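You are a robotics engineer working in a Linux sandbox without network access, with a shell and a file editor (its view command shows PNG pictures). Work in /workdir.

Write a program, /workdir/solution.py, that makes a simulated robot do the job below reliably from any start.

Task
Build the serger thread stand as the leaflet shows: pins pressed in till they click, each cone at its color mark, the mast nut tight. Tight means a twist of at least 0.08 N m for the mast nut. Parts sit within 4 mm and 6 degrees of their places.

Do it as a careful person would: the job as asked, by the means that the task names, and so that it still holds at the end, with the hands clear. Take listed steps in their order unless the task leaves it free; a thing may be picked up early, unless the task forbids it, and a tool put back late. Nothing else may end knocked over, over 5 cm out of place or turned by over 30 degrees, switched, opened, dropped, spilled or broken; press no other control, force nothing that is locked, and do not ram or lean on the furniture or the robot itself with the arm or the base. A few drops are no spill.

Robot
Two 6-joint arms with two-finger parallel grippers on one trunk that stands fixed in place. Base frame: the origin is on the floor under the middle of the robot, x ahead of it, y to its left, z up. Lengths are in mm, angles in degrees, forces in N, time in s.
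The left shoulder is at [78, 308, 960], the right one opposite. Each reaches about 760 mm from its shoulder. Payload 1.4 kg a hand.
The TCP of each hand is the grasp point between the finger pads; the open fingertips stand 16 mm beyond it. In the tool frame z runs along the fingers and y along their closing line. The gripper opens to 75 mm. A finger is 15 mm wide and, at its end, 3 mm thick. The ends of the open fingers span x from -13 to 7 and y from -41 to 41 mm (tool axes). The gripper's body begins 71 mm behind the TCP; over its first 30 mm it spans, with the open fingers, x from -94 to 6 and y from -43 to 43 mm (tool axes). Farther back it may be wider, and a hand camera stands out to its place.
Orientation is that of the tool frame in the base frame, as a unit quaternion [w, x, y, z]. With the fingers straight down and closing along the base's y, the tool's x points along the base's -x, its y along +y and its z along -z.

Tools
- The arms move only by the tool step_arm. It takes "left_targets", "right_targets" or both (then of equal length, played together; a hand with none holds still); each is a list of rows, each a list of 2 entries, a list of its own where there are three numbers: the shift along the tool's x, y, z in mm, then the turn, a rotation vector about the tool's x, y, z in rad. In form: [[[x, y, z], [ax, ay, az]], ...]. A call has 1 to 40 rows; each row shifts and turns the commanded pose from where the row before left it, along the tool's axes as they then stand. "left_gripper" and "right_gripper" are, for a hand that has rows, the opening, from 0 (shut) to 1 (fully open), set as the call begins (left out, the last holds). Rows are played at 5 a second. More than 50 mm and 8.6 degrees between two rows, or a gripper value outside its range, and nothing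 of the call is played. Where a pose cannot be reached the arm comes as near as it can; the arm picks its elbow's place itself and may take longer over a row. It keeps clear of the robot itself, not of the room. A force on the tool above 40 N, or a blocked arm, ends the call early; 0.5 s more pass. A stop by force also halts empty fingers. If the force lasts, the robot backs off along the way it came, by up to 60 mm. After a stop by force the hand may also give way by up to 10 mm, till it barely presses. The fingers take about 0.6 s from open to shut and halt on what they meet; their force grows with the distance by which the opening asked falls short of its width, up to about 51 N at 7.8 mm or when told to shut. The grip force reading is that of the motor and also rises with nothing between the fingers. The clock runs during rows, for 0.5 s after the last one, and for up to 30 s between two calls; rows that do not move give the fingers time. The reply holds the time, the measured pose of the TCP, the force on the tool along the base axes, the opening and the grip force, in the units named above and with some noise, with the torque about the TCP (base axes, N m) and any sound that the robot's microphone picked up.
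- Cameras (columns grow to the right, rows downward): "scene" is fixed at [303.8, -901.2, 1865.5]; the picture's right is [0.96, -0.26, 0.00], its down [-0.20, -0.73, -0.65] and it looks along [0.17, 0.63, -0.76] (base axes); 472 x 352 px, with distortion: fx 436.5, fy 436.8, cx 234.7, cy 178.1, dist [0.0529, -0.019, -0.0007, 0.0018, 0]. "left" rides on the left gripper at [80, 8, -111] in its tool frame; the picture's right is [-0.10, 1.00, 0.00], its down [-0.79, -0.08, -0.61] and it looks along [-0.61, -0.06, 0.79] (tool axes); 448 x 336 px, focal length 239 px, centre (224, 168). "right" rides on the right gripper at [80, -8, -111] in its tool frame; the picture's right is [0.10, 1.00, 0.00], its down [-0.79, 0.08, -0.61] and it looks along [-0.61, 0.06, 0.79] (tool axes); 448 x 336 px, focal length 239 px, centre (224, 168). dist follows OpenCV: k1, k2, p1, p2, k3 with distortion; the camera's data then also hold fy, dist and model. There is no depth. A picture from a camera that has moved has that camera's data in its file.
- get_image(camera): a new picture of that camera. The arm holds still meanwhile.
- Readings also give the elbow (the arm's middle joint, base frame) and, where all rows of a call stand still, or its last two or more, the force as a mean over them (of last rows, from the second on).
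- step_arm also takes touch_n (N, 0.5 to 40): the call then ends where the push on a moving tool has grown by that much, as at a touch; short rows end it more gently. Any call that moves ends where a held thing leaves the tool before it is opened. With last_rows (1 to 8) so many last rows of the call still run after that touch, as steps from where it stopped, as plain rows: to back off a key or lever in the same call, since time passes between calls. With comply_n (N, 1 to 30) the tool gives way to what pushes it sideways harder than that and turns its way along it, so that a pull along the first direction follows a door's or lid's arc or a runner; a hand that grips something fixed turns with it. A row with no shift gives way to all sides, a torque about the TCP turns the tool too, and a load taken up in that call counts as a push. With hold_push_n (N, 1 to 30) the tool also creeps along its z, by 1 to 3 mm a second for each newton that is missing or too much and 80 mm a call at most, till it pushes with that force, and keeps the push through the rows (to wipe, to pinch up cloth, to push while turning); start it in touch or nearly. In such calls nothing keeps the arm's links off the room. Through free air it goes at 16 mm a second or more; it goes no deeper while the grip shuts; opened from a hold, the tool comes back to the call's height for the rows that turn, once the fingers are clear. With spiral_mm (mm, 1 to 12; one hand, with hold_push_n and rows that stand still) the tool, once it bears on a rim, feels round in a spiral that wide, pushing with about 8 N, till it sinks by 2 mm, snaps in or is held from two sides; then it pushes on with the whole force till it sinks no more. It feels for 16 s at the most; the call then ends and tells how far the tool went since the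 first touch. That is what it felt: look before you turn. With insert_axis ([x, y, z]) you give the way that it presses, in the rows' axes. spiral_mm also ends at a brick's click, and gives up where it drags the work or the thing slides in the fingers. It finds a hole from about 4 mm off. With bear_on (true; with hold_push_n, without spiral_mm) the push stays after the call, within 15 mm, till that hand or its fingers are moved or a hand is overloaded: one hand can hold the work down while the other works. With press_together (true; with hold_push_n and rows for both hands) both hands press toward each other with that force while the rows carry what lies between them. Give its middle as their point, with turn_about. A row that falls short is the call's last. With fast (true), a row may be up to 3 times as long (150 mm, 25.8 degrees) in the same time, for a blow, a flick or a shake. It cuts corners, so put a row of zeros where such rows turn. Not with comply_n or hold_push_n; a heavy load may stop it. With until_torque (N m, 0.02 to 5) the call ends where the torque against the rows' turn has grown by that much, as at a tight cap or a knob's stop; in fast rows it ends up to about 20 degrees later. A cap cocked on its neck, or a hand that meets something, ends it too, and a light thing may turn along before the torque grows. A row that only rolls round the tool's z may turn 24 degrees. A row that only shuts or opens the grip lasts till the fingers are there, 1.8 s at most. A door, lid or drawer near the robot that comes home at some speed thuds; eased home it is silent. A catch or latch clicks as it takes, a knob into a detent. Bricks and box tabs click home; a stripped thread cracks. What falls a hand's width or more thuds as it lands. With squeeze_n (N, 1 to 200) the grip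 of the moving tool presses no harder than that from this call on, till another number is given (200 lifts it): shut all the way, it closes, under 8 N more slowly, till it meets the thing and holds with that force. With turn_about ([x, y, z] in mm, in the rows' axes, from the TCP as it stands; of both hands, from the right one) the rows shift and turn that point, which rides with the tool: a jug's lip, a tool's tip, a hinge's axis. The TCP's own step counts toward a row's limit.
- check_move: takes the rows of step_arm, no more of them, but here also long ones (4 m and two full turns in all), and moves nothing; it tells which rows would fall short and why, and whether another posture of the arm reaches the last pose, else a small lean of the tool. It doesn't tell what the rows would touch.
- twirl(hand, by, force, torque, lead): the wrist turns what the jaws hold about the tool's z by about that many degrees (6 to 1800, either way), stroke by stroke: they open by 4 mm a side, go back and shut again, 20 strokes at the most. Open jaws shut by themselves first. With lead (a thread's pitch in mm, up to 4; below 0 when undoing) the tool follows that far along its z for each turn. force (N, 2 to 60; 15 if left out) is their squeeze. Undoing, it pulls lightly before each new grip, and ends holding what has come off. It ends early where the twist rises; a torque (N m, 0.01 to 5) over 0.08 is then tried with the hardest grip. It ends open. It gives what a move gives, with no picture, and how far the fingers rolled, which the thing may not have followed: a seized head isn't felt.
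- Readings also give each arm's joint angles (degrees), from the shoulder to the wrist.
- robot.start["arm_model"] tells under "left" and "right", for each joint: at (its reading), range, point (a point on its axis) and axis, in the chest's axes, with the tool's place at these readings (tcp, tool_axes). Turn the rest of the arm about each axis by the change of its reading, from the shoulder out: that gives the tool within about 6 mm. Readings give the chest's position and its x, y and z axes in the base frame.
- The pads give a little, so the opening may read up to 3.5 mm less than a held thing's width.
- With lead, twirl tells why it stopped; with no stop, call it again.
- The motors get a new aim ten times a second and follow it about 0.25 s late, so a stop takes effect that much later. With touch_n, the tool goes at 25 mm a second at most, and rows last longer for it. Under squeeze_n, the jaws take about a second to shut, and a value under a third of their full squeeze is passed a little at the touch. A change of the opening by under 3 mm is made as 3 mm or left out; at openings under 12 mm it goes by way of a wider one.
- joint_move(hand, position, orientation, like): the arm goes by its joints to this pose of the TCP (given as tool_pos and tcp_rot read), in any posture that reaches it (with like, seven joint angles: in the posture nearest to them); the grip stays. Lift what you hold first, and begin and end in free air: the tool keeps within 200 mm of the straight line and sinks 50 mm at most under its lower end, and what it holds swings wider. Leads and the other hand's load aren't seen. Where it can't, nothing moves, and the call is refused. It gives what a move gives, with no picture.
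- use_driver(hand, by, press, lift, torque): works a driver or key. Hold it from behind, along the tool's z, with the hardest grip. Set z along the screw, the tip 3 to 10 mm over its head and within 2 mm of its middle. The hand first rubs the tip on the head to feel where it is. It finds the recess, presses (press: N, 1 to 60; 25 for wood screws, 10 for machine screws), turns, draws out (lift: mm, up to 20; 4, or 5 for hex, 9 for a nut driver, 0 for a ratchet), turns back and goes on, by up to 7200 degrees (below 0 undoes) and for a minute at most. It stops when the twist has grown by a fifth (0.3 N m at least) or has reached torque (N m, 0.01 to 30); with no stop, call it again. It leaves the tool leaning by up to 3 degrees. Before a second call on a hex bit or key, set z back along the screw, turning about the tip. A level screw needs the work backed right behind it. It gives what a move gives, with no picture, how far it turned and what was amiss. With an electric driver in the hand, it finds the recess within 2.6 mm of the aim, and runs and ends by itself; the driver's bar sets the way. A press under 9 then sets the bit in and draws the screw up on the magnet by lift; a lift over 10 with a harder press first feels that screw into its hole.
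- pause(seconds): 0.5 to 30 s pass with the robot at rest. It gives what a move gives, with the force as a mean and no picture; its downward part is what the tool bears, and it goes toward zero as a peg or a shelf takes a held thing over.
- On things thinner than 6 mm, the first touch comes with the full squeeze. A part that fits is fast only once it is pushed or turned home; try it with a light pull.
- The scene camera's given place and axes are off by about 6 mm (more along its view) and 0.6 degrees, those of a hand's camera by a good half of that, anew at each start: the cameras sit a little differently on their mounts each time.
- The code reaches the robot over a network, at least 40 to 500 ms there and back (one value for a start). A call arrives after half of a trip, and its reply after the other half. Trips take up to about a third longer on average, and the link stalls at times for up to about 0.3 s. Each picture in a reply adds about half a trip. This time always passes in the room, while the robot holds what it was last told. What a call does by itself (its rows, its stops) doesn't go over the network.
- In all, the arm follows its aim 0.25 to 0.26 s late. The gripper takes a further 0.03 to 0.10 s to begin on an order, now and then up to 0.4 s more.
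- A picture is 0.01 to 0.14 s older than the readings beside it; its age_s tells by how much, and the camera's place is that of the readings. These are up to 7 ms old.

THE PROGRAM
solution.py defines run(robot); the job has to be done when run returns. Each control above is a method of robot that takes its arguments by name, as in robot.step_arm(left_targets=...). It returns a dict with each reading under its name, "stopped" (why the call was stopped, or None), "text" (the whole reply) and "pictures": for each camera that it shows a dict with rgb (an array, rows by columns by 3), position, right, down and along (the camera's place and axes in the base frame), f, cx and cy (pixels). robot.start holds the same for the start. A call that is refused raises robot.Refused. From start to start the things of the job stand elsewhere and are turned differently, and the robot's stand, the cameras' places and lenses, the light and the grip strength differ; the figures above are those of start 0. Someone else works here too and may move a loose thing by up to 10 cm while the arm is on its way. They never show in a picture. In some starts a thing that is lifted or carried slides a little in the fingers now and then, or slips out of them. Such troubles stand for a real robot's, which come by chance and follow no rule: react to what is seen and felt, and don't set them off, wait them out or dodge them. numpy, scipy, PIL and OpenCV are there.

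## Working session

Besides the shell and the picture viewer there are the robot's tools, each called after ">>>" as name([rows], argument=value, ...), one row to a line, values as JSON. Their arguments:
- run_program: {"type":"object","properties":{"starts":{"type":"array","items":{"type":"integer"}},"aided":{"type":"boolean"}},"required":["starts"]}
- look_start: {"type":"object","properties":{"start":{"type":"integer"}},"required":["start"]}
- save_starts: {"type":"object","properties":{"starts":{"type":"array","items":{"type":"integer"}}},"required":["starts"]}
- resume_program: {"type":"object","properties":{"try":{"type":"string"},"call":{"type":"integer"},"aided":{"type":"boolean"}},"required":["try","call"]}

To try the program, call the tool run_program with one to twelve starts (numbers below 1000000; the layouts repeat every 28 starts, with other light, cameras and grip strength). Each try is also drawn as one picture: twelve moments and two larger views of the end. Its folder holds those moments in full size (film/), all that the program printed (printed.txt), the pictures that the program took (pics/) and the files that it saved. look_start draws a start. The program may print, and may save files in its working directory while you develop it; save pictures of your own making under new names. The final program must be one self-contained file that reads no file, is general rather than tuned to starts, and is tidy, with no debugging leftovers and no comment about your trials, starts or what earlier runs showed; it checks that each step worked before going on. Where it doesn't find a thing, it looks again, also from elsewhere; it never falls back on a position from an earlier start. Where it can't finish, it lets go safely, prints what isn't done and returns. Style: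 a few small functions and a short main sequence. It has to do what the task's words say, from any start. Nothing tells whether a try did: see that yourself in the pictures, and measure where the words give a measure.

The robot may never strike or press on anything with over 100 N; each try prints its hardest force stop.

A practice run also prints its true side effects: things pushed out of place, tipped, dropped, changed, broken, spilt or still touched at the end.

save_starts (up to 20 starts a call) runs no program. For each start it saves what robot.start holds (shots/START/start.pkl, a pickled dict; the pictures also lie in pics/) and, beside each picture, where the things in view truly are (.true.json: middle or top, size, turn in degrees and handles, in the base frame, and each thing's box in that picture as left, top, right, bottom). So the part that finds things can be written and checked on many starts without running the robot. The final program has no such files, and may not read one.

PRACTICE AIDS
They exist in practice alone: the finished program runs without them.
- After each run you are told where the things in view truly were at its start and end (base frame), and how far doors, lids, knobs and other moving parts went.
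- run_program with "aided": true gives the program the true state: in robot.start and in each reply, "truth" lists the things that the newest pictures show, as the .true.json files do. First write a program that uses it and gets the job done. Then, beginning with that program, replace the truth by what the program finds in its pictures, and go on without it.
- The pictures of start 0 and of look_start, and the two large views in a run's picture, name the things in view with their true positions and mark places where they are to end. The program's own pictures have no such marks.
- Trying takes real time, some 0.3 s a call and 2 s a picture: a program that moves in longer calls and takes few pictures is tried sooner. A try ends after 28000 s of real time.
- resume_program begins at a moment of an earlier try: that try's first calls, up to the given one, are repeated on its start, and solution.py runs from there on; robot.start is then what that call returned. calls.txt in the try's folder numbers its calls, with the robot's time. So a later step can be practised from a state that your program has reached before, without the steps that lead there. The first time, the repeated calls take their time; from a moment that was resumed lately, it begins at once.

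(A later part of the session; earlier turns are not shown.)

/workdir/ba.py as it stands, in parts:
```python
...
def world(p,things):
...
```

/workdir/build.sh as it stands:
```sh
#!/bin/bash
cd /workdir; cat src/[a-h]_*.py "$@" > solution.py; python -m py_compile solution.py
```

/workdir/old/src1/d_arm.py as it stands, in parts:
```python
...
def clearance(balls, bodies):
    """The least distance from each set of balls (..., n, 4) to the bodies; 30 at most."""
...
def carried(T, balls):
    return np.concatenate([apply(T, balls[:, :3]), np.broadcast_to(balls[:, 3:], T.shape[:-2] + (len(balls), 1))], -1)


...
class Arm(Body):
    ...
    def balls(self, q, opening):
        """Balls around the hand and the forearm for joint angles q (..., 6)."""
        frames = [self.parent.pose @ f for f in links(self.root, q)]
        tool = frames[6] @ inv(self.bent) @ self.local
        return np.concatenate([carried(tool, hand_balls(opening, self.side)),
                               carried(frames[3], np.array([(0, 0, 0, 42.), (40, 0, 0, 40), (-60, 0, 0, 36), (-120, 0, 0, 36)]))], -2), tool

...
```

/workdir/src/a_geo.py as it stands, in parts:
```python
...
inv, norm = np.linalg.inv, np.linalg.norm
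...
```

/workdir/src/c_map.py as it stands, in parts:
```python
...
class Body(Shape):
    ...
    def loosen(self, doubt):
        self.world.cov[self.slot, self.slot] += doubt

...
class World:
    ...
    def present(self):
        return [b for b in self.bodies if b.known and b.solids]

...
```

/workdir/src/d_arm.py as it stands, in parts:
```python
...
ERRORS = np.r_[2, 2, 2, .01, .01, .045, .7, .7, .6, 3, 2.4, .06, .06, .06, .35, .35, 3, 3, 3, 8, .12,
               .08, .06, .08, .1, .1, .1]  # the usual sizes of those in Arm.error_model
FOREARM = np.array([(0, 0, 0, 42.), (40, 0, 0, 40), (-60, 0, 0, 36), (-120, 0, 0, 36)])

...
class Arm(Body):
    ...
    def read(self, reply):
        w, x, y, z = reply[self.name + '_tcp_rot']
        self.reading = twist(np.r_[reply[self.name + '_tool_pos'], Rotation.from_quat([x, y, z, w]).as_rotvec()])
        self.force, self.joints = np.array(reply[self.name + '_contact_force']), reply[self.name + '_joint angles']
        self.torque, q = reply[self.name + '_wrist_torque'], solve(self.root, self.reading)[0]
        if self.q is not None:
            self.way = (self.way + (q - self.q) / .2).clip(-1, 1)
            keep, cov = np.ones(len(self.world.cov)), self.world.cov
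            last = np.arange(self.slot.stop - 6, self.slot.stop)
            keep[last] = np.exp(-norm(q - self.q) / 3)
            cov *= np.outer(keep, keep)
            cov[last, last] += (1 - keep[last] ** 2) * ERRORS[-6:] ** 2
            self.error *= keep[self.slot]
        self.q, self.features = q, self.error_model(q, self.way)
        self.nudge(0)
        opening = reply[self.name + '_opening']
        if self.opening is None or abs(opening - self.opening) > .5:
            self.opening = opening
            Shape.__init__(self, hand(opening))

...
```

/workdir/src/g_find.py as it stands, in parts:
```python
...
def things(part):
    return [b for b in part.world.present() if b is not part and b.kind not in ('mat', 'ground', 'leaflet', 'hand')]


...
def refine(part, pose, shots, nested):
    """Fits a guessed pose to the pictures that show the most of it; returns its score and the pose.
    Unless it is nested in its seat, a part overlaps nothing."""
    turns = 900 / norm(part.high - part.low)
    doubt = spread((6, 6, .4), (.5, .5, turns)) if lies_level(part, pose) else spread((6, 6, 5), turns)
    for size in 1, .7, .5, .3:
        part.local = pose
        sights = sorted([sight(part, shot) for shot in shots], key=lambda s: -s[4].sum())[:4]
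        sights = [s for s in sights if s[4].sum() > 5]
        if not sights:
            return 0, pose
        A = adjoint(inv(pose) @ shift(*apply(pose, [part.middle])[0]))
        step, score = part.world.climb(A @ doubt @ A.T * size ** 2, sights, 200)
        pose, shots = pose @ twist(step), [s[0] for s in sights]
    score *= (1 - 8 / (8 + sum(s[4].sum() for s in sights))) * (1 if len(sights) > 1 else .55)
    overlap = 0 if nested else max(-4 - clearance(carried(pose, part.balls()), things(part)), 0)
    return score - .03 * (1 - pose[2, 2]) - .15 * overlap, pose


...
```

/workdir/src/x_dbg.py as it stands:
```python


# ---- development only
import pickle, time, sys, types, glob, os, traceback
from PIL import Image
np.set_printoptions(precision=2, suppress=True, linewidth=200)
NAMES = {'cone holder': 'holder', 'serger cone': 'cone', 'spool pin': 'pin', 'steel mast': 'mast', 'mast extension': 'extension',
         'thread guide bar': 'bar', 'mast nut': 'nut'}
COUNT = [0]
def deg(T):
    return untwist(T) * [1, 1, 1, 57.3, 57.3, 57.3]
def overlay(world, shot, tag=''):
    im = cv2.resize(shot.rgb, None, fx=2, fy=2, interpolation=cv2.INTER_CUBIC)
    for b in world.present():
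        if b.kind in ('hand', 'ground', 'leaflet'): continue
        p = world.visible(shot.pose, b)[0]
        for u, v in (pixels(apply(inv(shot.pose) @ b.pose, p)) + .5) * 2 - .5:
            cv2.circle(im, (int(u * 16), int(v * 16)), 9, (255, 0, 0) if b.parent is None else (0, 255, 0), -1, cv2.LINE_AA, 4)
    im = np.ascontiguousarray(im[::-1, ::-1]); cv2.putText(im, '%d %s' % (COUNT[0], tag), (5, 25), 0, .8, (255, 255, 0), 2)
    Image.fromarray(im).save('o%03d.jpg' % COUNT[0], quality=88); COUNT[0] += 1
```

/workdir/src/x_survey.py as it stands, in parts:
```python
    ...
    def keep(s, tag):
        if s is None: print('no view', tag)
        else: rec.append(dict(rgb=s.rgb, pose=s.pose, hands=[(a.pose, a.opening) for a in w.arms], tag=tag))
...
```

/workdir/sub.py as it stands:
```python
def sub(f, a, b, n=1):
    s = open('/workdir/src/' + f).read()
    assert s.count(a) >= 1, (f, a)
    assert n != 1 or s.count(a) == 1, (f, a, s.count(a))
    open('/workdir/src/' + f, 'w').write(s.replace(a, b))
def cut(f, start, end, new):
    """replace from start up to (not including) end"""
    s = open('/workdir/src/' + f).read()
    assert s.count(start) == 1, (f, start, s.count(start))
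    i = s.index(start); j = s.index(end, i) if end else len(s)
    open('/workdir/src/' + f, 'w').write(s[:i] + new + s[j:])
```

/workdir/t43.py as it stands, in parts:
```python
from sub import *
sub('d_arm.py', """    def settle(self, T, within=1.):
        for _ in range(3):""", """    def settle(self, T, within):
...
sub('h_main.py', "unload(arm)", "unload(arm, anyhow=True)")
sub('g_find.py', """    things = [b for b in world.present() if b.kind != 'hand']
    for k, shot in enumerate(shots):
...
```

```bash
cd /workdir && export OMP_NUM_THREADS=1 OPENBLAS_NUM_THREADS=1; cp -r src old/src8; cat > t46.py <<'EOF'
from sub import *
cut('d_arm.py', "            keep, cov = np.ones(len(self.world.cov))", "        self.q, self.features = q", """            keep = np.ones(len(self.world.cov))
            keep[self.slot] = own = np.exp(-norm(q - self.q) / MEMORY)
            self.world.cov *= np.outer(keep, keep)
            self.loosen(np.diag((1 - own ** 2) * ERRORS ** 2))
            self.error = self.error * own
""")
sub('d_arm.py', "FOREARM = ", "MEMORY = np.repeat((70000, 3), (21, 6))  # the degrees of joint travel over which each of them holds\nFOREARM = ")
sub('g_find.py', "    overlap = 0 if nested else max(-4 - clearance(carried(pose, part.balls()), things(part)), 0)\n",
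"""    solid = [b for b in part.world.present() if b.kind not in ('hand', 'leaflet')]
    overlap = 0 if nested else max(-4 - clearance(carried(pose, part.balls()), solid), 0)
""")
EOF
python t46.py; (python rep.py 0 2 > r0.txt 2>&1 & python rep.py 1 2 > r1.txt 2>&1; wait); cut -c1-220 r0.txt r1.txt; ./build.sh src/x_dbg.py src/x_log.py src/x_run.py
```

```text
113 2 908/0.85/1.8 699/0.90/1.2 632/0.78/1.3 125/0.86/1.4 241/0.80/0.7 948/0.81/1.8 768/0.75/1.6 44/0.89/1.6 182/0.92/0.9 427/0.72/1.0 646/0.70/1.4 9s
118 1 965/0.89/2.1 689/0.88/1.4 798/0.82/1.0 117/0.91/1.3 260/0.87/0.7 979/0.82/1.0 778/0.77/1.0 42/0.79/0.6 212/0.92/0.7 594/0.82/1.7 581/0.80/1.5 10s
127 2 965/0.88/0.8 689/0.87/0.7 811/0.79/0.8 94/0.86/0.8 243/0.78/0.9 1039/0.80/1.4 545/0.85/2.1 42/0.83/1.1 237/0.87/1.3 585/0.80/2.0 593/0.74/1.6 8s
132 2 740/0.84/3.5 643/0.94/2.0 624/0.79/2.7 82/0.53/3.1 181/0.73/4.6 904/0.76/2.5 745/0.69/2.1 47/0.96/0.2 195/0.89/1.3 342/0.76/1.0 620/0.61/1.6 8s
200 2 846/0.72/1.5 708/0.87/0.7 507/0.84/1.5 108/0.97/1.0 141/0.88/0.8 915/0.81/2.4 725/0.76/2.1 43/0.86/1.1 173/0.91/0.8 320/0.73/1.7 535/0.74/1.6 8s
202 1 959/0.90/1.6 693/0.90/1.6 726/0.84/1.2 70/0.92/1.1 263/0.85/0.9 884/0.85/1.2 564/0.83/1.4 45/0.78/0.4 249/0.94/1.6 592/0.82/1.3 564/0.82/1.0 10s
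204 2 896/0.81/2.0 656/0.87/0.9 445/0.83/1.9 90/0.97/0.5 134/0.96/0.8 901/0.81/2.9 672/0.83/1.6 42/0.90/0.8 162/0.96/0.7 502/0.81/1.6 525/0.71/1.0 8s
206 2 861/0.85/1.9 740/0.93/2.1 686/0.78/1.3 137/0.84/0.9 172/0.87/0.8 890/0.78/2.0 577/0.82/2.2 42/1.00/1.3 146/0.85/1.1 484/0.76/1.6 631/0.72/1.3 8s
208 2 952/0.90/1.6 692/0.82/1.2 759/0.82/1.6 119/0.85/0.7 236/0.85/0.9 1010/0.84/2.7 580/0.82/2.3 45/0.84/2.0 248/0.98/0.8 617/0.83/1.7 526/0.77/0.9 8s
210 2 970/0.86/1.4 740/0.78/1.1 824/0.79/1.5 75/0.74/0.4 314/0.79/0.3 1060/0.77/1.7 674/0.78/1.5 45/0.87/2.2 166/0.80/2.2 572/0.73/1.7 627/0.69/1.6 8s
116 2 898/0.82/1.3 738/0.91/1.3 632/0.79/2.6 98/0.98/1.6 132/0.92/1.2 878/0.80/2.6 791/0.78/2.2 40/0.90/0.8 175/0.94/0.7 483/0.83/2.4 559/0.80/2.2 8s
122 2 1000/0.78/1.2 707/0.87/1.6 568/0.83/1.3 103/0.90/1.5 198/0.84/1.0 1013/0.76/2.3 759/0.80/2.4 43/1.00/1.7 169/0.91/0.8 427/0.71/1.3 630/0.73/1.2 8s
128 2 969/0.86/2.4 761/0.88/1.8 674/0.74/1.6 131/0.67/2.0 288/0.82/1.7 870/0.87/2.3 775/0.78/1.4 50/0.84/2.0 158/0.83/1.1 534/0.83/1.3 637/0.68/1.2 8s
136 2 806/0.85/1.7 698/0.92/0.9 692/0.82/1.4 116/0.93/1.0 201/0.88/1.0 1031/0.81/1.2 698/0.79/1.2 45/0.84/0.6 205/0.95/1.0 564/0.84/2.2 635/0.82/1.6 8s
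201 2 828/0.84/3.2 737/0.90/1.5 579/0.81/2.1 89/0.91/1.6 197/0.87/0.9 945/0.79/3.1 752/0.77/1.9 40/1.00/1.3 177/0.92/1.3 434/0.77/2.5 611/0.73/0.8 8s
203 1 1021/0.84/2.0 651/0.79/1.1 786/0.80/1.8 67/0.84/1.5 271/0.80/1.2 770/0.82/1.2 588/0.86/1.4 43/0.91/0.3 255/0.95/1.0 612/0.85/1.2 9s
205 2 990/0.87/1.8 697/0.90/1.0 734/0.80/1.8 98/0.80/1.4 162/0.80/0.7 970/0.76/2.3 553/0.79/2.8 43/1.00/0.8 186/0.87/1.2 538/0.76/2.4 616/0.74/2.4 8s
207 2 949/0.87/1.0 671/0.91/2.1 778/0.81/1.5 108/0.87/0.5 268/0.84/0.7 914/0.77/1.9 589/0.73/1.5 44/0.73/0.4 272/0.81/1.6 605/0.74/1.8 616/0.63/1.4 8s
209 2 823/0.85/2.6 748/0.90/2.6 523/0.80/1.6 109/0.85/2.0 167/0.84/1.8 886/0.80/0.9 713/0.80/1.7 40/0.95/1.5 172/0.96/2.3 403/0.78/2.3 613/0.76/1.8 8s
211 2 976/0.88/0.9 698/0.87/1.1 788/0.82/1.7 55/0.87/0.5 318/0.78/1.1 1046/0.75/2.4 498/0.84/1.1 44/0.82/1.9 272/0.91/1.8 588/0.80/1.1 498/0.84/1.1 9s
```

>>> run_program(starts=[336,338,343,344,345,347,348,349,350,353,354,363], aided=true)

```text
start 336: the program ran to its end; ended at 1953 s after 1050 calls; force stops 0; side effects: none; picture: runs/038_start336/film.png
truly, at the start (base frame, mm): cone holder middle [580.0, -275.0, 768.0], turned -90.0 degrees; serger cone middle [688.0, 341.0, 803.0], turned -170.0 degrees; cone holder middle [406.0, -315.0, 768.0], turned -63.0 degrees; serger cone middle [575.0, 325.0, 803.0], turned -90.0 degrees; cone holder middle [670.0, -275.0, 768.0], turned -90.0 degrees; serger cone middle [665.0, 233.0, 803.0], turned -90.0 degrees; cone holder middle [671.0, -379.0, 768.0], turned -176.0 degrees; serger cone middle [575.0, 233.0, 803.0], turned -90.0 degrees; steel mast middle [500.0, -260.0, 806.0], turned -90.0 degrees; mast extension middle [500.0, -320.0, 807.0],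 turned -90.0 degrees; thread guide bar middle [447.0, -44.0, 757.0], turned 79.0 degrees; spool pin middle [495.0, 345.0, 799.0], turned -90.0 degrees; spool pin middle [495.0, 299.0, 799.0], turned -90.0 degrees; spool pin middle [495.0, 207.0, 799.0], turned -90.0 degrees; mast nut middle [520.0, -449.0, 754.0], turned 36.0 degrees; thread stand project board middle [565.0, -20.0, 754.0], turned -90.0 degrees
truly, at the end (base frame, mm): cone holder middle [610.0, 118.0, 790.0], turned -83.0 degrees; serger cone middle [610.0, 117.0, 829.0], turned 178.0 degrees; cone holder middle [610.0, -76.0, 790.0], turned -34.0 degrees; serger cone middle [608.0, 37.0, 829.0], turned -116.0 degrees; cone holder middle [609.0, -158.0, 790.0], turned -103.0 degrees; serger cone middle [610.0, -76.0, 829.0], turned -106.0 degrees; cone holder middle [610.0, 36.0, 790.0], turned -153.0 degrees; serger cone middle [609.0, -158.0, 829.0], turned -136.0 degrees; steel mast middle [610.0, -20.0, 828.0], turned -89.0 degrees; mast extension middle [610.0, -20.0, 919.0], turned -86.0 degrees; thread guide bar middle [610.0, -20.0, 959.0], turned 89.0 degrees; mast nut middle [610.0, -20.0, 973.0], turned 16.0 degrees

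start 338: the program ran to its end; ended at 1668 s after 898 calls; force stops 0; side effects: none; picture: runs/038_start338/film.png
truly, at the start (base frame, mm): cone holder middle [480.0, -175.0, 768.0], turned -90.0 degrees; serger cone middle [544.0, 440.0, 803.0], turned 87.0 degrees; cone holder middle [416.0, -339.0, 768.0], turned -154.0 degrees; serger cone middle [475.0, 425.0, 803.0], turned -90.0 degrees; cone holder middle [562.0, -154.0, 768.0], turned -82.0 degrees; serger cone middle [740.0, 326.0, 763.0], turned 83.0 degrees; cone holder middle [663.0, -268.0, 763.0], turned -150.0 degrees; serger cone middle [501.0, 353.0, 803.0], turned -169.0 degrees; steel mast middle [400.0, -160.0, 806.0], turned -90.0 degrees; mast extension middle [400.0, -220.0, 807.0], turned -90.0 degrees; thread guide bar middle [395.0, 80.0, 757.0], turned -89.0 degrees; spool pin middle [395.0, 445.0, 799.0], turned -90.0 degrees; spool pin middle [395.0, 399.0, 799.0], turned -90.0 degrees; spool pin middle [395.0, 353.0, 799.0], turned -90.0 degrees; spool pin middle [395.0, 307.0, 799.0], turned -90.0 degrees; mast nut middle [314.0, -266.0, 759.0], turned 25.0 degrees
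truly, at the end (base frame, mm): cone holder middle [510.0, 218.0, 790.0], turned -76.0 degrees; serger cone middle [509.0, 218.0, 829.0], turned 57.0 degrees; serger cone middle [510.0, 135.0, 829.0], turned -117.0 degrees; cone holder middle [509.0, -58.0, 790.0], turned -104.0 degrees; serger cone middle [510.0, 24.0, 829.0], turned 58.0 degrees; serger cone middle [509.0, -57.0, 829.0], turned 139.0 degrees; steel mast middle [510.0, 80.0, 828.0], turned 0.0 degrees; mast extension middle [510.0, 80.0, 919.0], turned -88.0 degrees; thread guide bar middle [510.0, 80.0, 959.0], turned 89.0 degrees; mast nut middle [510.0, 80.0, 973.0], turned -58.0 degrees

start 343: the program ran to its end; ended at 1840 s after 980 calls; force stops 0; side effects: none; picture: runs/038_start343/film.png
truly, at the start (base frame, mm): cone holder middle [480.0, -125.0, 768.0], turned -90.0 degrees; serger cone middle [737.0, 463.0, 763.0], turned -97.0 degrees; cone holder middle [309.0, -142.0, 768.0], turned -104.0 degrees; serger cone middle [475.0, 475.0, 803.0], turned -90.0 degrees; cone holder middle [570.0, -125.0, 768.0], turned -90.0 degrees; serger cone middle [594.0, 378.0, 803.0], turned 77.0 degrees; cone holder middle [656.0, -132.0, 764.0], turned 96.0 degrees; serger cone middle [475.0, 383.0, 803.0], turned -90.0 degrees; steel mast middle [400.0, -110.0, 806.0], turned -90.0 degrees; mast extension middle [400.0, -170.0, 807.0], turned -90.0 degrees; thread guide bar middle [395.0, 130.0, 757.0], turned -89.0 degrees; spool pin middle [395.0, 495.0, 799.0], turned -90.0 degrees; spool pin middle [395.0, 449.0, 799.0], turned -90.0 degrees; spool pin middle [395.0, 403.0, 799.0], turned -90.0 degrees; spool pin middle [395.0, 357.0, 799.0], turned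 -90.0 degrees; mast nut middle [378.0, -268.0, 759.0], turned 104.0 degrees
truly, at the end (base frame, mm): cone holder middle [509.0, 186.0, 790.0], turned -25.0 degrees; serger cone middle [508.0, 268.0, 829.0], turned 7.0 degrees; cone holder middle [509.0, 74.0, 790.0], turned -78.0 degrees; serger cone middle [509.0, 186.0, 829.0], turned -123.0 degrees; cone holder middle [509.0, -8.0, 790.0], turned -96.0 degrees; serger cone middle [510.0, 75.0, 829.0], turned 31.0 degrees; cone holder middle [509.0, 268.0, 790.0], turned -137.0 degrees; serger cone middle [509.0, -7.0, 829.0], turned -137.0 degrees; steel mast middle [510.0, 130.0, 828.0], turned 1.0 degrees; mast extension middle [510.0, 130.0, 919.0], turned 2.0 degrees; thread guide bar middle [510.0, 130.0, 959.0], turned 89.0 degrees; mast nut middle [510.0, 130.0, 973.0], turned 25.0 degrees; thread stand project board middle [465.0, 130.0, 754.0], turned -90.0 degrees

start 344: the program ran to its end; ended at 1804 s after 949 calls; force stops 0; side effects: none; picture: runs/038_start344/film.png
truly, at the start (base frame, mm): cone holder middle [418.0, -251.0, 768.0], turned 9.0 degrees; serger cone middle [680.0, 285.0, 763.0], turned 103.0 degrees; cone holder middle [247.0, -176.0, 768.0], turned 134.0 degrees; serger cone middle [435.0, 340.0, 803.0], turned -124.0 degrees; cone holder middle [520.0, -275.0, 768.0], turned -90.0 degrees; serger cone middle [501.0, 245.0, 803.0], turned -3.0 degrees; cone holder middle [613.0, -316.0, 763.0], turned 2.0 degrees; serger cone middle [425.0, 233.0, 803.0], turned -90.0 degrees; steel mast middle [350.0, -260.0, 806.0], turned -90.0 degrees; mast extension middle [350.0, -320.0, 807.0], turned -90.0 degrees; thread guide bar middle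 [339.0, -74.0, 757.0], turned -82.0 degrees; spool pin middle [345.0, 345.0, 799.0], turned -90.0 degrees; spool pin middle [345.0, 299.0, 799.0], turned -90.0 degrees; spool pin middle [345.0, 253.0, 799.0], turned -90.0 degrees; spool pin middle [345.0, 207.0, 799.0], turned -90.0 degrees; mast nut middle [356.0, -449.0, 754.0], turned 46.0 degrees
truly, at the end (base frame, mm): cone holder middle [460.0, 118.0, 790.0], turned 46.0 degrees; serger cone middle [460.0, 117.0, 829.0], turned -29.0 degrees; cone holder middle [460.0, -158.0, 790.0], turned 36.0 degrees; serger cone middle [460.0, 37.0, 829.0], turned -164.0 degrees; cone holder middle [460.0, 36.0, 790.0], turned -75.0 degrees; serger cone middle [459.0, -74.0, 829.0], turned -37.0 degrees; cone holder middle [460.0, -76.0, 790.0], turned 36.0 degrees; serger cone middle [460.0, -158.0, 829.0], turned -129.0 degrees; steel mast middle [460.0, -20.0, 828.0], turned 1.0 degrees; mast extension middle [460.0, -20.0, 919.0], turned -88.0 degrees; thread guide bar middle [460.0, -20.0, 959.0], turned -92.0 degrees; mast nut middle [460.0, -20.0, 973.0], turned 83.0 degrees

start 345: the program ran to its end; ended at 1542 s after 829 calls; force stops 0; side effects: none; picture: runs/038_start345/film.png
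truly, at the start (base frame, mm): cone holder middle [430.0, -225.0, 768.0], turned -90.0 degrees; serger cone middle [571.0, 379.0, 803.0], turned 109.0 degrees; cone holder middle [408.0, -383.0, 768.0], turned -177.0 degrees; serger cone middle [425.0, 375.0, 803.0], turned -90.0 degrees; cone holder middle [520.0, -225.0, 768.0], turned -90.0 degrees; serger cone middle [551.0, 295.0, 803.0], turned -171.0 degrees; cone holder middle [619.0, -343.0, 757.0], turned 61.0 degrees; serger cone middle [425.0, 283.0, 803.0], turned -90.0 degrees; steel mast middle [350.0, -210.0, 806.0], turned -90.0 degrees; mast extension middle [350.0, -270.0, 807.0], turned -90.0 degrees; thread guide bar middle [309.0, 42.0, 757.0], turned 113.0 degrees; spool pin middle [345.0, 395.0, 799.0], turned -90.0 degrees; spool pin middle [345.0, 349.0, 799.0], turned -90.0 degrees; spool pin middle [345.0, 303.0, 799.0], turned -90.0 degrees; spool pin middle [345.0, 257.0, 799.0], turned -90.0 degrees; mast nut middle [281.0, -327.0, 759.0], turned 161.0 degrees
truly, at the end (base frame, mm): cone holder middle [459.0, 168.0, 790.0], turned -145.0 degrees; serger cone middle [459.0, 168.0, 829.0], turned 78.0 degrees; cone holder middle [460.0, -26.0, 790.0], turned -140.0 degrees; serger cone middle [460.0, 86.0, 829.0], turned -104.0 degrees; cone holder middle [460.0, -108.0, 790.0], turned -96.0 degrees; serger cone middle [459.0, -25.0, 829.0], turned 139.0 degrees; cone holder middle [460.0, 86.0, 790.0], turned 107.0 degrees; serger cone middle [460.0, -106.0, 829.0], turned -132.0 degrees; steel mast middle [460.0, 30.0, 828.0], turned 1.0 degrees; mast extension middle [460.0, 30.0, 919.0], turned -86.0 degrees; thread guide bar middle [460.0, 30.0, 959.0], turned 91.0 degrees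; mast nut middle [460.0, 30.0, 973.0], turned 146.0 degrees

start 347: the program ran to its end; ended at 1963 s after 996 calls; force stops 0; side effects: none; picture: runs/038_start347/film.png
truly, at the start (base frame, mm): cone holder middle [480.0, -175.0, 768.0], turned -90.0 degrees; serger cone middle [721.0, 425.0, 763.0], turned 93.0 degrees; cone holder middle [533.0, -312.0, 768.0], turned -167.0 degrees; serger cone middle [475.0, 425.0, 803.0], turned -90.0 degrees; cone holder middle [570.0, -175.0, 768.0], turned -90.0 degrees; serger cone middle [588.0, 307.0, 803.0], turned -81.0 degrees; cone holder middle [626.0, -275.0, 768.0], turned 33.0 degrees; serger cone middle [493.0, 313.0, 803.0], turned -52.0 degrees; steel mast middle [400.0, -160.0, 806.0], turned -90.0 degrees; mast extension middle [400.0, -220.0, 807.0], turned -90.0 degrees; thread guide bar middle [321.0, 43.0, 757.0], turned 101.0 degrees; spool pin middle [395.0, 445.0, 799.0], turned -90.0 degrees; spool pin middle [395.0, 399.0, 799.0], turned -90.0 degrees; spool pin middle [395.0, 353.0, 799.0], turned -90.0 degrees; spool pin middle [395.0, 307.0, 799.0], turned -90.0 degrees; mast nut middle [359.0, -302.0, 759.0], turned 29.0 degrees
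truly, at the end (base frame, mm): cone holder middle [510.0, 218.0, 790.0], turned -75.0 degrees; serger cone middle [509.0, 218.0, 829.0], turned 81.0 degrees; cone holder middle [510.0, 25.0, 790.0], turned -146.0 degrees; serger cone middle [509.0, 136.0, 829.0], turned -124.0 degrees; cone holder middle [510.0, -58.0, 790.0], turned -104.0 degrees; serger cone middle [509.0, 25.0, 829.0], turned -110.0 degrees; cone holder middle [510.0, 136.0, 790.0], turned 77.0 degrees; serger cone middle [509.0, -57.0, 829.0], turned -81.0 degrees; steel mast middle [510.0, 80.0, 828.0], turned -90.0 degrees; mast extension middle [510.0, 80.0, 919.0], turned -87.0 degrees; thread guide bar middle [510.0, 80.0, 959.0], turned -91.0 degrees; mast nut middle [510.0, 80.0, 973.0], turned -104.0 degrees

start 348: the program ran to its end; ended at 1845 s after 995 calls; force stops 0; side effects: none; picture: runs/038_start348/film.png
truly, at the start (base frame, mm): cone holder middle [530.0, -175.0, 768.0], turned -90.0 degrees; serger cone middle [689.0, 429.0, 803.0], turned 93.0 degrees; cone holder middle [511.0, -324.0, 768.0], turned -171.0 degrees; serger cone middle [496.0, 442.0, 803.0], turned 174.0 degrees; cone holder middle [460.0, -79.0, 768.0], turned 103.0 degrees; serger cone middle [640.0, 347.0, 803.0], turned 160.0 degrees; cone holder middle [600.0, -288.0, 768.0], turned -74.0 degrees; serger cone middle [508.0, 348.0, 803.0], turned 57.0 degrees; steel mast middle [450.0, -160.0, 806.0], turned -90.0 degrees; mast extension middle [450.0, -220.0, 807.0], turned -90.0 degrees; thread guide bar middle [371.0, 263.0, 757.0], turned 100.0 degrees; spool pin middle [445.0, 445.0, 799.0], turned -90.0 degrees; spool pin middle [445.0, 399.0, 799.0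], turned -90.0 degrees; spool pin middle [445.0, 353.0, 799.0], turned -90.0 degrees; spool pin middle [445.0, 307.0, 799.0], turned -90.0 degrees; mast nut middle [411.0, -301.0, 759.0], turned -176.0 degrees
truly, at the end (base frame, mm): cone holder middle [560.0, -58.0, 790.0], turned -158.0 degrees; serger cone middle [558.0, 218.0, 829.0], turned 63.0 degrees; serger cone middle [559.0, 138.0, 829.0], turned 144.0 degrees; cone holder middle [560.0, 24.0, 790.0], turned 114.0 degrees; serger cone middle [561.0, 24.0, 829.0], turned 108.0 degrees; cone holder middle [560.0, 136.0, 790.0], turned -72.0 degrees; serger cone middle [560.0, -57.0, 829.0], turned 40.0 degrees; steel mast middle [560.0, 80.0, 828.0], turned 0.0 degrees; mast extension middle [560.0, 80.0, 919.0], turned -88.0 degrees; thread guide bar middle [560.0, 80.0, 959.0], turned 89.0 degrees; mast nut middle [560.0, 80.0, 973.0], turned 75.0 degrees

start 349: the program ran to its end; ended at 1576 s after 849 calls; force stops 0; side effects: none; picture: runs/038_start349/film.png
truly, at the start (base frame, mm): cone holder middle [480.0, -275.0, 768.0], turned -90.0 degrees; serger cone middle [582.0, 304.0, 803.0], turned 59.0 degrees; cone holder middle [316.0, -418.0, 768.0], turned 103.0 degrees; serger cone middle [475.0, 325.0, 803.0], turned -90.0 degrees; cone holder middle [585.0, -250.0, 768.0], turned 154.0 degrees; serger cone middle [619.0, 225.0, 803.0], turned -5.0 degrees; cone holder middle [595.0, -339.0, 768.0], turned 100.0 degrees; serger cone middle [483.0, 247.0, 803.0], turned -33.0 degrees; steel mast middle [400.0, -260.0, 806.0], turned -90.0 degrees; mast extension middle [400.0, -320.0, 807.0], turned -90.0 degrees; thread guide bar middle [357.0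, -69.0, 757.0], turned 67.0 degrees; spool pin middle [395.0, 345.0, 799.0], turned -90.0 degrees; spool pin middle [395.0, 299.0, 799.0], turned -90.0 degrees; spool pin middle [395.0, 253.0, 799.0], turned -90.0 degrees; spool pin middle [395.0, 207.0, 799.0], turned -90.0 degrees; mast nut middle [319.0, -288.0, 759.0], turned 76.0 degrees
truly, at the end (base frame, mm): cone holder middle [510.0, -158.0, 790.0], turned 150.0 degrees; serger cone middle [509.0, 37.0, 829.0], turned -122.0 degrees; serger cone middle [510.0, -75.0, 829.0], turned -80.0 degrees; cone holder middle [510.0, -76.0, 790.0], turned 115.0 degrees; serger cone middle [512.0, -158.0, 829.0], turned -65.0 degrees; steel mast middle [510.0, -20.0, 828.0], turned -88.0 degrees; mast extension middle [510.0, -20.0, 919.0], turned -87.0 degrees; thread guide bar middle [510.0, -20.0, 959.0], turned 89.0 degrees; mast nut middle [510.0, -20.0, 973.0], turned -72.0 degrees

start 350: the program ran to its end; ended at 2198 s after 1109 calls; force stops 0; side effects: none; picture: runs/038_start350/film.png
truly, at the start (base frame, mm): cone holder middle [530.0, -225.0, 768.0], turned -90.0 degrees; serger cone middle [615.0, 375.0, 803.0], turned -90.0 degrees; cone holder middle [522.0, -370.0, 768.0], turned -134.0 degrees; serger cone middle [498.0, 361.0, 803.0], turned 104.0 degrees; cone holder middle [620.0, -225.0, 768.0], turned -90.0 degrees; serger cone middle [663.0, 288.0, 803.0], turned 66.0 degrees; cone holder middle [663.0, -326.0, 768.0], turned 29.0 degrees; serger cone middle [507.0, 261.0, 803.0], turned 74.0 degrees; steel mast middle [450.0, -210.0, 806.0], turned -90.0 degrees; mast extension middle [450.0, -270.0, 807.0], turned -90.0 degrees; thread guide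 bar middle [388.0, -221.0, 757.0], turned 92.0 degrees; spool pin middle [445.0, 395.0, 799.0], turned -90.0 degrees; spool pin middle [445.0, 349.0, 799.0], turned -90.0 degrees; spool pin middle [445.0, 303.0, 799.0], turned -90.0 degrees; spool pin middle [445.0, 257.0, 799.0], turned -90.0 degrees; mast nut middle [450.0, -340.0, 759.0], turned -90.0 degrees
truly, at the end (base frame, mm): serger cone middle [559.0, 167.0, 829.0], turned -117.0 degrees; cone holder middle [560.0, -26.0, 790.0], turned -79.0 degrees; serger cone middle [559.0, 87.0, 829.0], turned 86.0 degrees; cone holder middle [560.0, -108.0, 790.0], turned -120.0 degrees; serger cone middle [560.0, -27.0, 829.0], turned 40.0 degrees; serger cone middle [559.0, -107.0, 829.0], turned 57.0 degrees; steel mast middle [560.0, 30.0, 828.0], turned -90.0 degrees; mast extension middle [560.0, 30.0, 919.0], turned -88.0 degrees; thread guide bar middle [560.0, 30.0, 959.0], turned 89.0 degrees; mast nut middle [560.0, 30.0, 973.0], turned -165.0 degrees

start 353: the program ran to its end; ended at 3194 s after 1620 calls; force stops 1, the hardest at 40 N; side effects: none; picture: runs/038_start353/film.png
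truly, at the start (base frame, mm): cone holder middle [430.0, -275.0, 768.0], turned -90.0 degrees; serger cone middle [515.0, 325.0, 803.0], turned -90.0 degrees; cone holder middle [277.0, -456.0, 764.0], turned -153.0 degrees; serger cone middle [425.0, 325.0, 803.0], turned -90.0 degrees; cone holder middle [518.0, -308.0, 768.0], turned -47.0 degrees; serger cone middle [515.0, 233.0, 803.0], turned -90.0 degrees; cone holder middle [613.0, -382.0, 763.0], turned 113.0 degrees; serger cone middle [425.0, 233.0, 803.0], turned -90.0 degrees; steel mast middle [350.0, -260.0, 806.0], turned -90.0 degrees; mast extension middle [350.0, -320.0, 807.0], turned -90.0 degrees; thread guide bar middle [308.0, 25.0, 757.0], turned -122.0 degrees; spool pin middle [345.0, 345.0, 799.0], turned -90.0 degrees; spool pin middle [345.0, 299.0, 799.0], turned -90.0 degrees; spool pin middle [345.0, 253.0, 799.0], turned -90.0 degrees; spool pin middle [345.0, 207.0, 799.0], turned -90.0 degrees; mast nut middle [288.0, -379.0, 759.0], turned -134.0 degrees
truly, at the end (base frame, mm): cone holder middle [461.0, 118.0, 790.0], turned -120.0 degrees; serger cone middle [460.0, 118.0, 829.0], turned -120.0 degrees; cone holder middle [460.0, -157.0, 790.0], turned -64.0 degrees; serger cone middle [461.0, 37.0, 829.0], turned -121.0 degrees; cone holder middle [460.0, 37.0, 790.0], turned -4.0 degrees; serger cone middle [460.0, -75.0, 829.0], turned -123.0 degrees; cone holder middle [460.0, -75.0, 790.0], turned 151.0 degrees; serger cone middle [460.0, -157.0, 829.0], turned -127.0 degrees; steel mast middle [460.0, -20.0, 828.0], turned 1.0 degrees; mast extension middle [460.0, -20.0, 919.0], turned -87.0 degrees; thread guide bar middle [460.0, -20.0, 959.0], turned -92.0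 degrees; mast nut middle [460.0, -20.0, 973.0], turned 131.0 degrees

start 354: the program ran to its end; ended at 1804 s after 950 calls; force stops 0; side effects: none; picture: runs/038_start354/film.png
truly, at the start (base frame, mm): cone holder middle [534.0, -248.0, 768.0], turned 170.0 degrees; serger cone middle [670.0, 273.0, 792.0], turned -92.0 degrees; cone holder middle [488.0, -354.0, 768.0], turned 12.0 degrees; serger cone middle [475.0, 325.0, 803.0], turned -90.0 degrees; cone holder middle [382.0, -119.0, 768.0], turned -87.0 degrees; serger cone middle [552.0, 249.0, 803.0], turned -133.0 degrees; cone holder middle [658.0, -315.0, 764.0], turned -34.0 degrees; serger cone middle [475.0, 233.0, 803.0], turned -90.0 degrees; steel mast middle [400.0, -260.0, 806.0], turned -90.0 degrees; mast extension middle [400.0, -320.0, 807.0], turned -90.0 degrees; thread guide bar middle [304.0, -141.0, 757.0], turned 91.0 degrees; spool pin middle [395.0, 345.0, 799.0], turned -90.0 degrees; spool pin middle [395.0, 299.0, 799.0], turned -90.0 degrees; spool pin middle [395.0, 253.0, 799.0], turned -90.0 degrees; spool pin middle [395.0, 207.0, 799.0], turned -90.0 degrees; mast nut middle [350.0, -387.0, 759.0], turned -105.0 degrees
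truly, at the end (base frame, mm): cone holder middle [510.0, 118.0, 790.0], turned -132.0 degrees; serger cone middle [511.0, 117.0, 829.0], turned -104.0 degrees; cone holder middle [510.0, 36.0, 790.0], turned 20.0 degrees; serger cone middle [509.0, 37.0, 829.0], turned -120.0 degrees; cone holder middle [510.0, -76.0, 790.0], turned -85.0 degrees; serger cone middle [510.0, -75.0, 829.0], turned -166.0 degrees; cone holder middle [510.0, -158.0, 790.0], turned -19.0 degrees; serger cone middle [512.0, -158.0, 829.0], turned -127.0 degrees; steel mast middle [510.0, -20.0, 828.0], turned -89.0 degrees; mast extension middle [510.0, -20.0, 919.0], turned -87.0 degrees; thread guide bar middle [510.0, -20.0, 959.0], turned -91.0 degrees; mast nut middle [510.0, -20.0, 973.0], turned 180.0 degrees

start 363: the program ran to its end; ended at 1723 s after 914 calls; force stops 0; side effects: none; picture: runs/038_start363/film.png
truly, at the start (base frame, mm): cone holder middle [480.0, -175.0, 768.0], turned -90.0 degrees; serger cone middle [565.0, 425.0, 803.0], turned -90.0 degrees; cone holder middle [320.0, -140.0, 768.0], turned 141.0 degrees; serger cone middle [475.0, 425.0, 803.0], turned -90.0 degrees; cone holder middle [570.0, -175.0, 768.0], turned -90.0 degrees; serger cone middle [727.0, 364.0, 763.0], turned -91.0 degrees; cone holder middle [657.0, -217.0, 764.0], turned 106.0 degrees; serger cone middle [510.0, 333.0, 803.0], turned 114.0 degrees; steel mast middle [400.0, -160.0, 806.0], turned -90.0 degrees; mast extension middle [400.0, -220.0, 807.0], turned -90.0 degrees; thread guide bar middle [353.0, 135.0, 757.0], turned -74.0 degrees; spool pin middle [395.0, 445.0, 799.0], turned -90.0 degrees; spool pin middle [395.0, 399.0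, 799.0], turned -90.0 degrees; spool pin middle [395.0, 353.0, 799.0], turned -90.0 degrees; spool pin middle [395.0, 307.0, 799.0], turned -90.0 degrees; mast nut middle [356.0, -278.0, 759.0], turned -103.0 degrees
truly, at the end (base frame, mm): cone holder middle [510.0, 218.0, 790.0], turned -56.0 degrees; serger cone middle [509.0, 218.0, 829.0], turned -117.0 degrees; cone holder middle [510.0, 136.0, 790.0], turned -165.0 degrees; serger cone middle [509.0, 137.0, 829.0], turned -121.0 degrees; cone holder middle [509.0, -58.0, 790.0], turned -105.0 degrees; serger cone middle [509.0, 22.0, 829.0], turned -122.0 degrees; cone holder middle [510.0, 24.0, 790.0], turned 130.0 degrees; serger cone middle [509.0, -58.0, 829.0], turned 68.0 degrees; steel mast middle [510.0, 80.0, 828.0], turned 0.0 degrees; mast extension middle [510.0, 80.0, 919.0], turned -88.0 degrees; thread guide bar middle [510.0, 80.0, 959.0], turned 89.0 degrees; mast nut middle [510.0, 80.0, 973.0], turned 141.0 degrees
```

```bash
cd /workdir; cat > sum.sh <<'EOF'
#!/bin/bash
for d in /workdir/runs/$1*; do echo "== $(basename $d) snaps $(grep -c snap $d/printed.txt) nofit $(grep -c 'NO FIT' $d/printed.txt) strokes $(grep -c '  stroke' $d/printed.txt): $(grep stroke $d/printed.txt | grep -o "twist [-0-9.]*" | cut -d' ' -f2 | tail -6 | tr '\n' ' ')"; grep -E "Trouble|built|Gave|Traceback|thud|crack" $d/printed.txt | cut -c1-170; done
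EOF
chmod +x sum.sh; ./sum.sh 038; python brief.py 038_start353 | cut -c1-400
```

```text
== 038_start336 snaps 4 nofit 0 strokes 41: -0.08 0.08 0.04 0.34 0.28 0.32 
The stand is built.
== 038_start338 snaps 4 nofit 0 strokes 24: 0.10 0.02 0.09 0.31 0.23 0.21 
The stand is built.
== 038_start343 snaps 4 nofit 0 strokes 24: 0.08 0.06 0.08 0.27 0.30 0.37 
Trouble: the holder has moved
The stand is built.
== 038_start344 snaps 4 nofit 0 strokes 24: 0.01 0.04 0.03 0.21 0.31 0.35 
Trouble: the holder has moved
The stand is built.
== 038_start345 snaps 4 nofit 0 strokes 24: 0.05 -0.01 0.05 0.45 0.14 0.22 
Trouble: the cone has moved
The stand is built.
== 038_start347 snaps 4 nofit 0 strokes 31: 0.15 0.14 0.11 0.21 0.47 0.38 
Trouble: the cone has moved
The stand is built.
== 038_start348 snaps 4 nofit 1 strokes 34: 0.10 0.19 0.12 0.26 0.33 0.30 
Trouble: the holder has moved
The stand is built.
== 038_start349 snaps 4 nofit 0 strokes 28: 0.04 0.06 0.08 0.48 0.43 0.35 
The stand is built.
== 038_start350 snaps 4 nofit 0 strokes 36: 0.27 0.11 0.07 0.20 0.29 0.23 
Trouble: the right arm was stopped: stopped in row 6 (right hand): the held thing left the tool; the commanded pose is now the measured one
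Trouble: the cone has moved
Trouble: the cone has moved
The stand is built.
== 038_start353 snaps 4 nofit 0 strokes 96: 0.28 0.35 0.35 0.39 0.54 0.57 
Trouble: the nut does not get tight
Trouble: missed the nut
Trouble: the nut does not get tight
Trouble: the right arm was stopped: stopped in row 8 (right hand): the force on the tool passed its limit at 40 N (the readings are from after the stop); the commanded po
Trouble: no place to put the nut down
Trouble: the nut has moved
Trouble: the nut has moved
The stand is built.
== 038_start354 snaps 4 nofit 0 strokes 36: 0.03 0.24 -0.05 0.47 0.56 0.55 
The stand is built.
== 038_start363 snaps 4 nofit 0 strokes 24: 0.01 -0.03 -0.01 0.34 0.31 0.31 
The stand is built.
== runs/038_start353
 pin 0.97 l w11: o14 7@5 10@3 SNAP 15@-0
 pin 0.99 l w11: o22 7@7 10@5 15@4 SNAP 20@0
 pin 0.92 r w11: o30 7@6 10@3 SNAP 15@-2
 pin 0.99 l w11: o38 7@13x2 7@6 10@5 SNAP 15@1
 holder 0.97 r w38:
   [o44] colour holder 1.00 e0.3 o45 2@66 2@42 2@19 2@-1 4@-0
 holder 0.95 r w38: o53 2@66 2@47 2@27 2@6 4@3 4@2
 holder 0.95 r w38: o61 2@65 2@44 2@22 2@1 4@0
 holder 0.85 r w38: o69 2@66 2@44 2@23 2@3 4@1
 cone 0.96 l w46:
   [o76] tries 302/618 293/614 323/614 334/613 322/614 329/613 o77 2@59 2@39 2@18 2@0 5@0
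 cone 0.99 l w46: o85 2@63 2@44 2@23 2@2 5@-0
 cone 0.91 l w46: o93 2@60 2@41 2@20 2@1 5@1
 cone 0.99 l w46: o101 2@64 2@48 2@31 2@15 2@-0 5@1
 mast 0.94 r w19: o109 4@10 4@1 10@-1
 extension 0.93 r w19: o117 4@7 10@1
 bar 0.40 r> w20: o125 o130 2@12 2@0 8@-9
 nut 0.72 r w27: o145 2@-0 3@-0
   [o150] strokes right at [-0. -7. 18.] dir [ 0.    0.67 -0.74] w 27 105 (6.6 2.0) 0.02 (6.2 -5.0) 0.06 0.02 (5.8 -6.0) 0.04 0.02 (5.5 -6.3) 0.00 0.05 (5.0 -7.0) -0.01x2 (4.2 -6.8) 0.10 0.05 (3.4 -7.3) 0.09 -0.04 (3.0 -8.2) 0.04 0.05 (2.4 -7.9) 0.06 0.08 (1.8 -8.3) 0.05x2 (1.4 -8.9) 0.08 0.03 (0.9 -7.9) 0.12
   [o162] #803 step_arm: stopped in row 15 (right hand): the held thing left the tool; the commanded pose is now the mea 0.03 (0.7 -3.9)
   [o163] #811 step_arm: stopped in row 16 (right hand): the held thing left the tool; the commanded pose is now the mea -0.05
   [o163] #817 step_arm: stopped in row 22 (right hand): the held thing left the tool; the commanded pose is now the mea -0.03 (0.6 -3.6)
   [o164] #824 step_arm: stopped in row 11 (right hand): the held thing left the tool; the commanded pose is now the mea 0.01
   [o164] #830 step_arm: stopped in row 11 (right hand): the held thing left the tool; the commanded pose is now the mea -0.03 (0.6 -3.6)
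   [o165] #837 step_arm: stopped in row 18 (right hand): the held thing left the tool; the commanded pose is now the mea -0.02
   [o165] #843 step_arm: stopped in row 14 (right hand): the held thing left the tool; the commanded pose is now the mea 0.00 (-0.4 -3.7)
   [o166] #850 step_arm: stopped in row 11 (right hand): the torque grew by the amount asked; the commanded pose is now  0.26
   [o166] #857 step_arm: stopped in row 17 (right hand): the held thing left the tool; the commanded pose is now the mea -0.03 (0.4 -3.7)
   [o167] #865 step_arm: stopped in row 12 (right hand): the held thing left the tool; the commanded pose is now the mea -0.05
   [o167] #871 step_arm: stopped in row 12 (right hand): the held thing left the tool; the commanded pose is now the mea 0.09 (0.5 -3.9)
   [o168] #879 step_arm: stopped in row 17 (right hand): the held thing left the tool; the commanded pose is now the mea -0.03
   [o168] #885 step_arm: stopped in row 11 (right hand): the held thing left the tool; the commanded pose is now the mea 0.02 (0.3 -3.9)
   [o169] #893 step_arm: stopped in row 12 (right hand): the held thing left the tool; the commanded pose is now the mea -0.01
   [o169] #900 step_arm: stopped in row 10 (right hand): the held thing left the tool; the commanded pose is now the mea 0.00 (0.7 -3.8)
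   [o170] Trouble: the nut does not get tight
   [o170] strokes right at [-0. -7. 18.] dir [ 0.    0.67 -0.74] w 27 105 (0.9 -3.7)
   [o171] #919 step_arm: stopped in row 12 (right hand): the held thing left the tool; the commanded pose is now the mea 0.03 (0.8 -3.8)
   [o172] #926 step_arm: stopped in row 17 (right hand): the held thing left the tool; the commanded pose is now the mea 0.00
   [o172] #933 step_arm: stopped in row 16 (right hand): the held thing left the tool; the commanded pose is now the mea -0.03 (0.8 -3.9)
   [o173] #940 step_arm: stopped in row 17 (right hand): the held thing left the tool; the commanded pose is now the mea -0.03
   [o173] #946 step_arm: stopped in row 16 (right hand): the held thing left the tool; the commanded pose is now the mea -0.03 (0.7 -3.9)
   [o174] Trouble: missed the nut
   [o182] strokes right at [-0. -7. 18.] dir [ 0.    0.67 -0.74] w 27 105 (0.5 -3.7) 0.31 (0.7 -0.4) 0.29
   [o184] #1005 step_arm: stopped in row 23 (right hand): the held thing left the tool; the commanded pose is now the me -0.03 (0.2 -3.8)
   [o185] #1012 step_arm: stopped in row 23 (right hand): the held thing left the tool; the commanded pose is now the me -0.04
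   [o185] #1018 step_arm: stopped in row 17 (right hand): the held thing left the tool; the commanded pose is now the me 0.01 (0.4 -3.8)
   [o186] #1025 step_arm: stopped in row 16 (right hand): the held thing left the tool; the commanded pose is now the me 0.00
   [o186] #1032 step_arm: stopped in row 12 (right hand): the held thing left the tool; the commanded pose is now the me -0.01 (0.7 -3.8)
   [o187] #1041 step_arm: stopped in row 16 (right hand): the held thing left the tool; the commanded pose is now the me 0.02
   [o187] #1047 step_arm: stopped in row 17 (right hand): the held thing left the tool; the commanded pose is now the me -0.03 (1.1 -3.9) 0.29 0.33 (1.0 -0.6)
   [o189] #1069 step_arm: stopped in row 19 (right hand): the held thing left the tool; the commanded pose is now the me -0.03
   [o189] #1076 step_arm: stopped in row 23 (right hand): the held thing left the tool; the commanded pose is now the me 0.00 (0.8 -4.0)
   [o190] #1083 step_arm: stopped in row 19 (right hand): the held thing left the tool; the commanded pose is now the me 0.03
   [o190] #1089 step_arm: stopped in row 10 (right hand): the held thing left the tool; the commanded pose is now the me 0.00 (0.9 -4.0)
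   [o191] #1097 step_arm: stopped in row 9 (right hand): the held thing left the tool; the commanded pose is now the mea 0.00
   [o191] #1103 step_arm: stopped in row 19 (right hand): the held thing left the tool; the commanded pose is now the me -0.01 (0.7 -3.9)
   [o192] #1111 step_arm: stopped in row 16 (right hand): the held thing left the tool; the commanded pose is now the me -0.01
   [o192] #1119 step_arm: stopped in row 14 (right hand): the held thing left the tool; the commanded pose is now the me -0.07 (1.2 -3.9)
   [o193] #1126 step_arm: stopped in row 13 (right hand): the held thing left the tool; the commanded pose is now the me 0.00
   [o193] #1132 step_arm: stopped in row 13 (right hand): the held thing left the tool; the commanded pose is now the me -0.01 (1.3 -4.0)
   [o194] #1139 step_arm: stopped in row 12 (right hand): the held thing left the tool; the commanded pose is now the me 0.01
   [o194] #1147 step_arm: stopped in row 19 (right hand): the held thing left the tool; the commanded pose is now the me -0.02 (1.0 -4.0)
   [o195] #1154 step_arm: stopped in row 18 (right hand): the held thing left the tool; the commanded pose is now the me -0.01
   [o195] #1160 step_arm: stopped in row 18 (right hand): the held thing left the tool; the commanded pose is now the me -0.02 (1.0 -4.0)
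   [o196] #1169 step_arm: stopped in row 10 (right hand): the held thing left the tool; the commanded pose is now the me -0.01
   [o196] #1175 step_arm: stopped in row 13 (right hand): the held thing left the tool; the commanded pose is now the me 0.05 (1.0 -4.1)
   [o197] #1184 step_arm: stopped in row 9 (right hand): the held thing left the tool; the commanded pose is now the mea -0.02
   [o197] #1190 step_arm: stopped in row 13 (right hand): the held thing left the tool; the commanded pose is now the me -0.03 (1.0 -4.1)
   [o198] #1199 step_arm: stopped in row 16 (right hand): the held thing left the tool; the commanded pose is now the me -0.02
   [o198] #1206 step_arm: stopped in row 13 (right hand): the held thing left the tool; the commanded pose is now the me 0.08 (1.1 -4.1)
   [o199] #1214 step_arm: stopped in row 13 (right hand): the held thing left the tool; the commanded pose is now the me 0.01
   [o199] #1220 step_arm: stopped in row 14 (right hand): the held thing left the tool; the commanded pose is now the me -0.05 (1.7 -4.0)
   [o200] #1227 step_arm: stopped in row 14 (right hand): the held thing left the tool; the commanded pose is now the me 0.07
   [o200] #1233 step_arm: stopped in row 22 (right hand): the held thing left the tool; the commanded pose is now the me 0.03 (2.4 -3.5)
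   [o201] #1240 step_arm: stopped in row 13 (right hand): the held thing left the tool; the commanded pose is now the me 0.01
   [o201] #1248 step_arm: stopped in row 10 (right hand): the held thing left the tool; the commanded pose is now the me 0.02 (1.9 -4.1)
   [o202] Trouble: the nut does not get tight
 nut 0.91 r w27: o206
   [o209] tries 428/881 442/876 452/879 445/877 467/880 462/880 2@11x2 2@10x2 2@9
   [o211] #1320 step_arm: stopped in row 8 (right hand): the force on the tool passed its limit at 40 N (the readings ar
   [o211] Trouble: the right arm was stopped: stopped in row 8 (right hand): the force on the tool passed its limit at 4
   [o213] tries 431/823 431/823 432/824 432/824 357/916 373/914 2@11x2 2@10
   [o215] Trouble: no place to put the nut down
   [o217] tries 493/892 487/900 489/901 486/901 485/901 483/901 2@11 2@10x2 2@-7 3@-7
   [o220] Trouble: the nut has moved
 nut 0.91 r w27: o231
   [o234] tries 409/843 407/843 409/843 418/844 415/840 418/844 2@12 2@-1 3@-6
   [o236] Trouble: the nut has moved
   [o244] strokes left at [-7.  0. 18.] dir [ 0.67  0.   -0.74] w 27 90 (0.6 -7.0) 0.16 (0.6 0.3) 0.21 0.19 (0.7 1.5) 0.20 0.37 (0.7 -1.6) 0.27x2 (0.8 0.1) 0.32 0.28 (0.6 0.7) 0.30x2 (0.5 -1.5) 0.31 0.35 (0.6 -0.9) 0.32 0.34 (0.4 -0.7) 0.50 0.47 (0.3 -5.3) (0.6 -12.7) (0.6 -5.3) (0.2 -1.7)
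   [o257] The stand is built.
```

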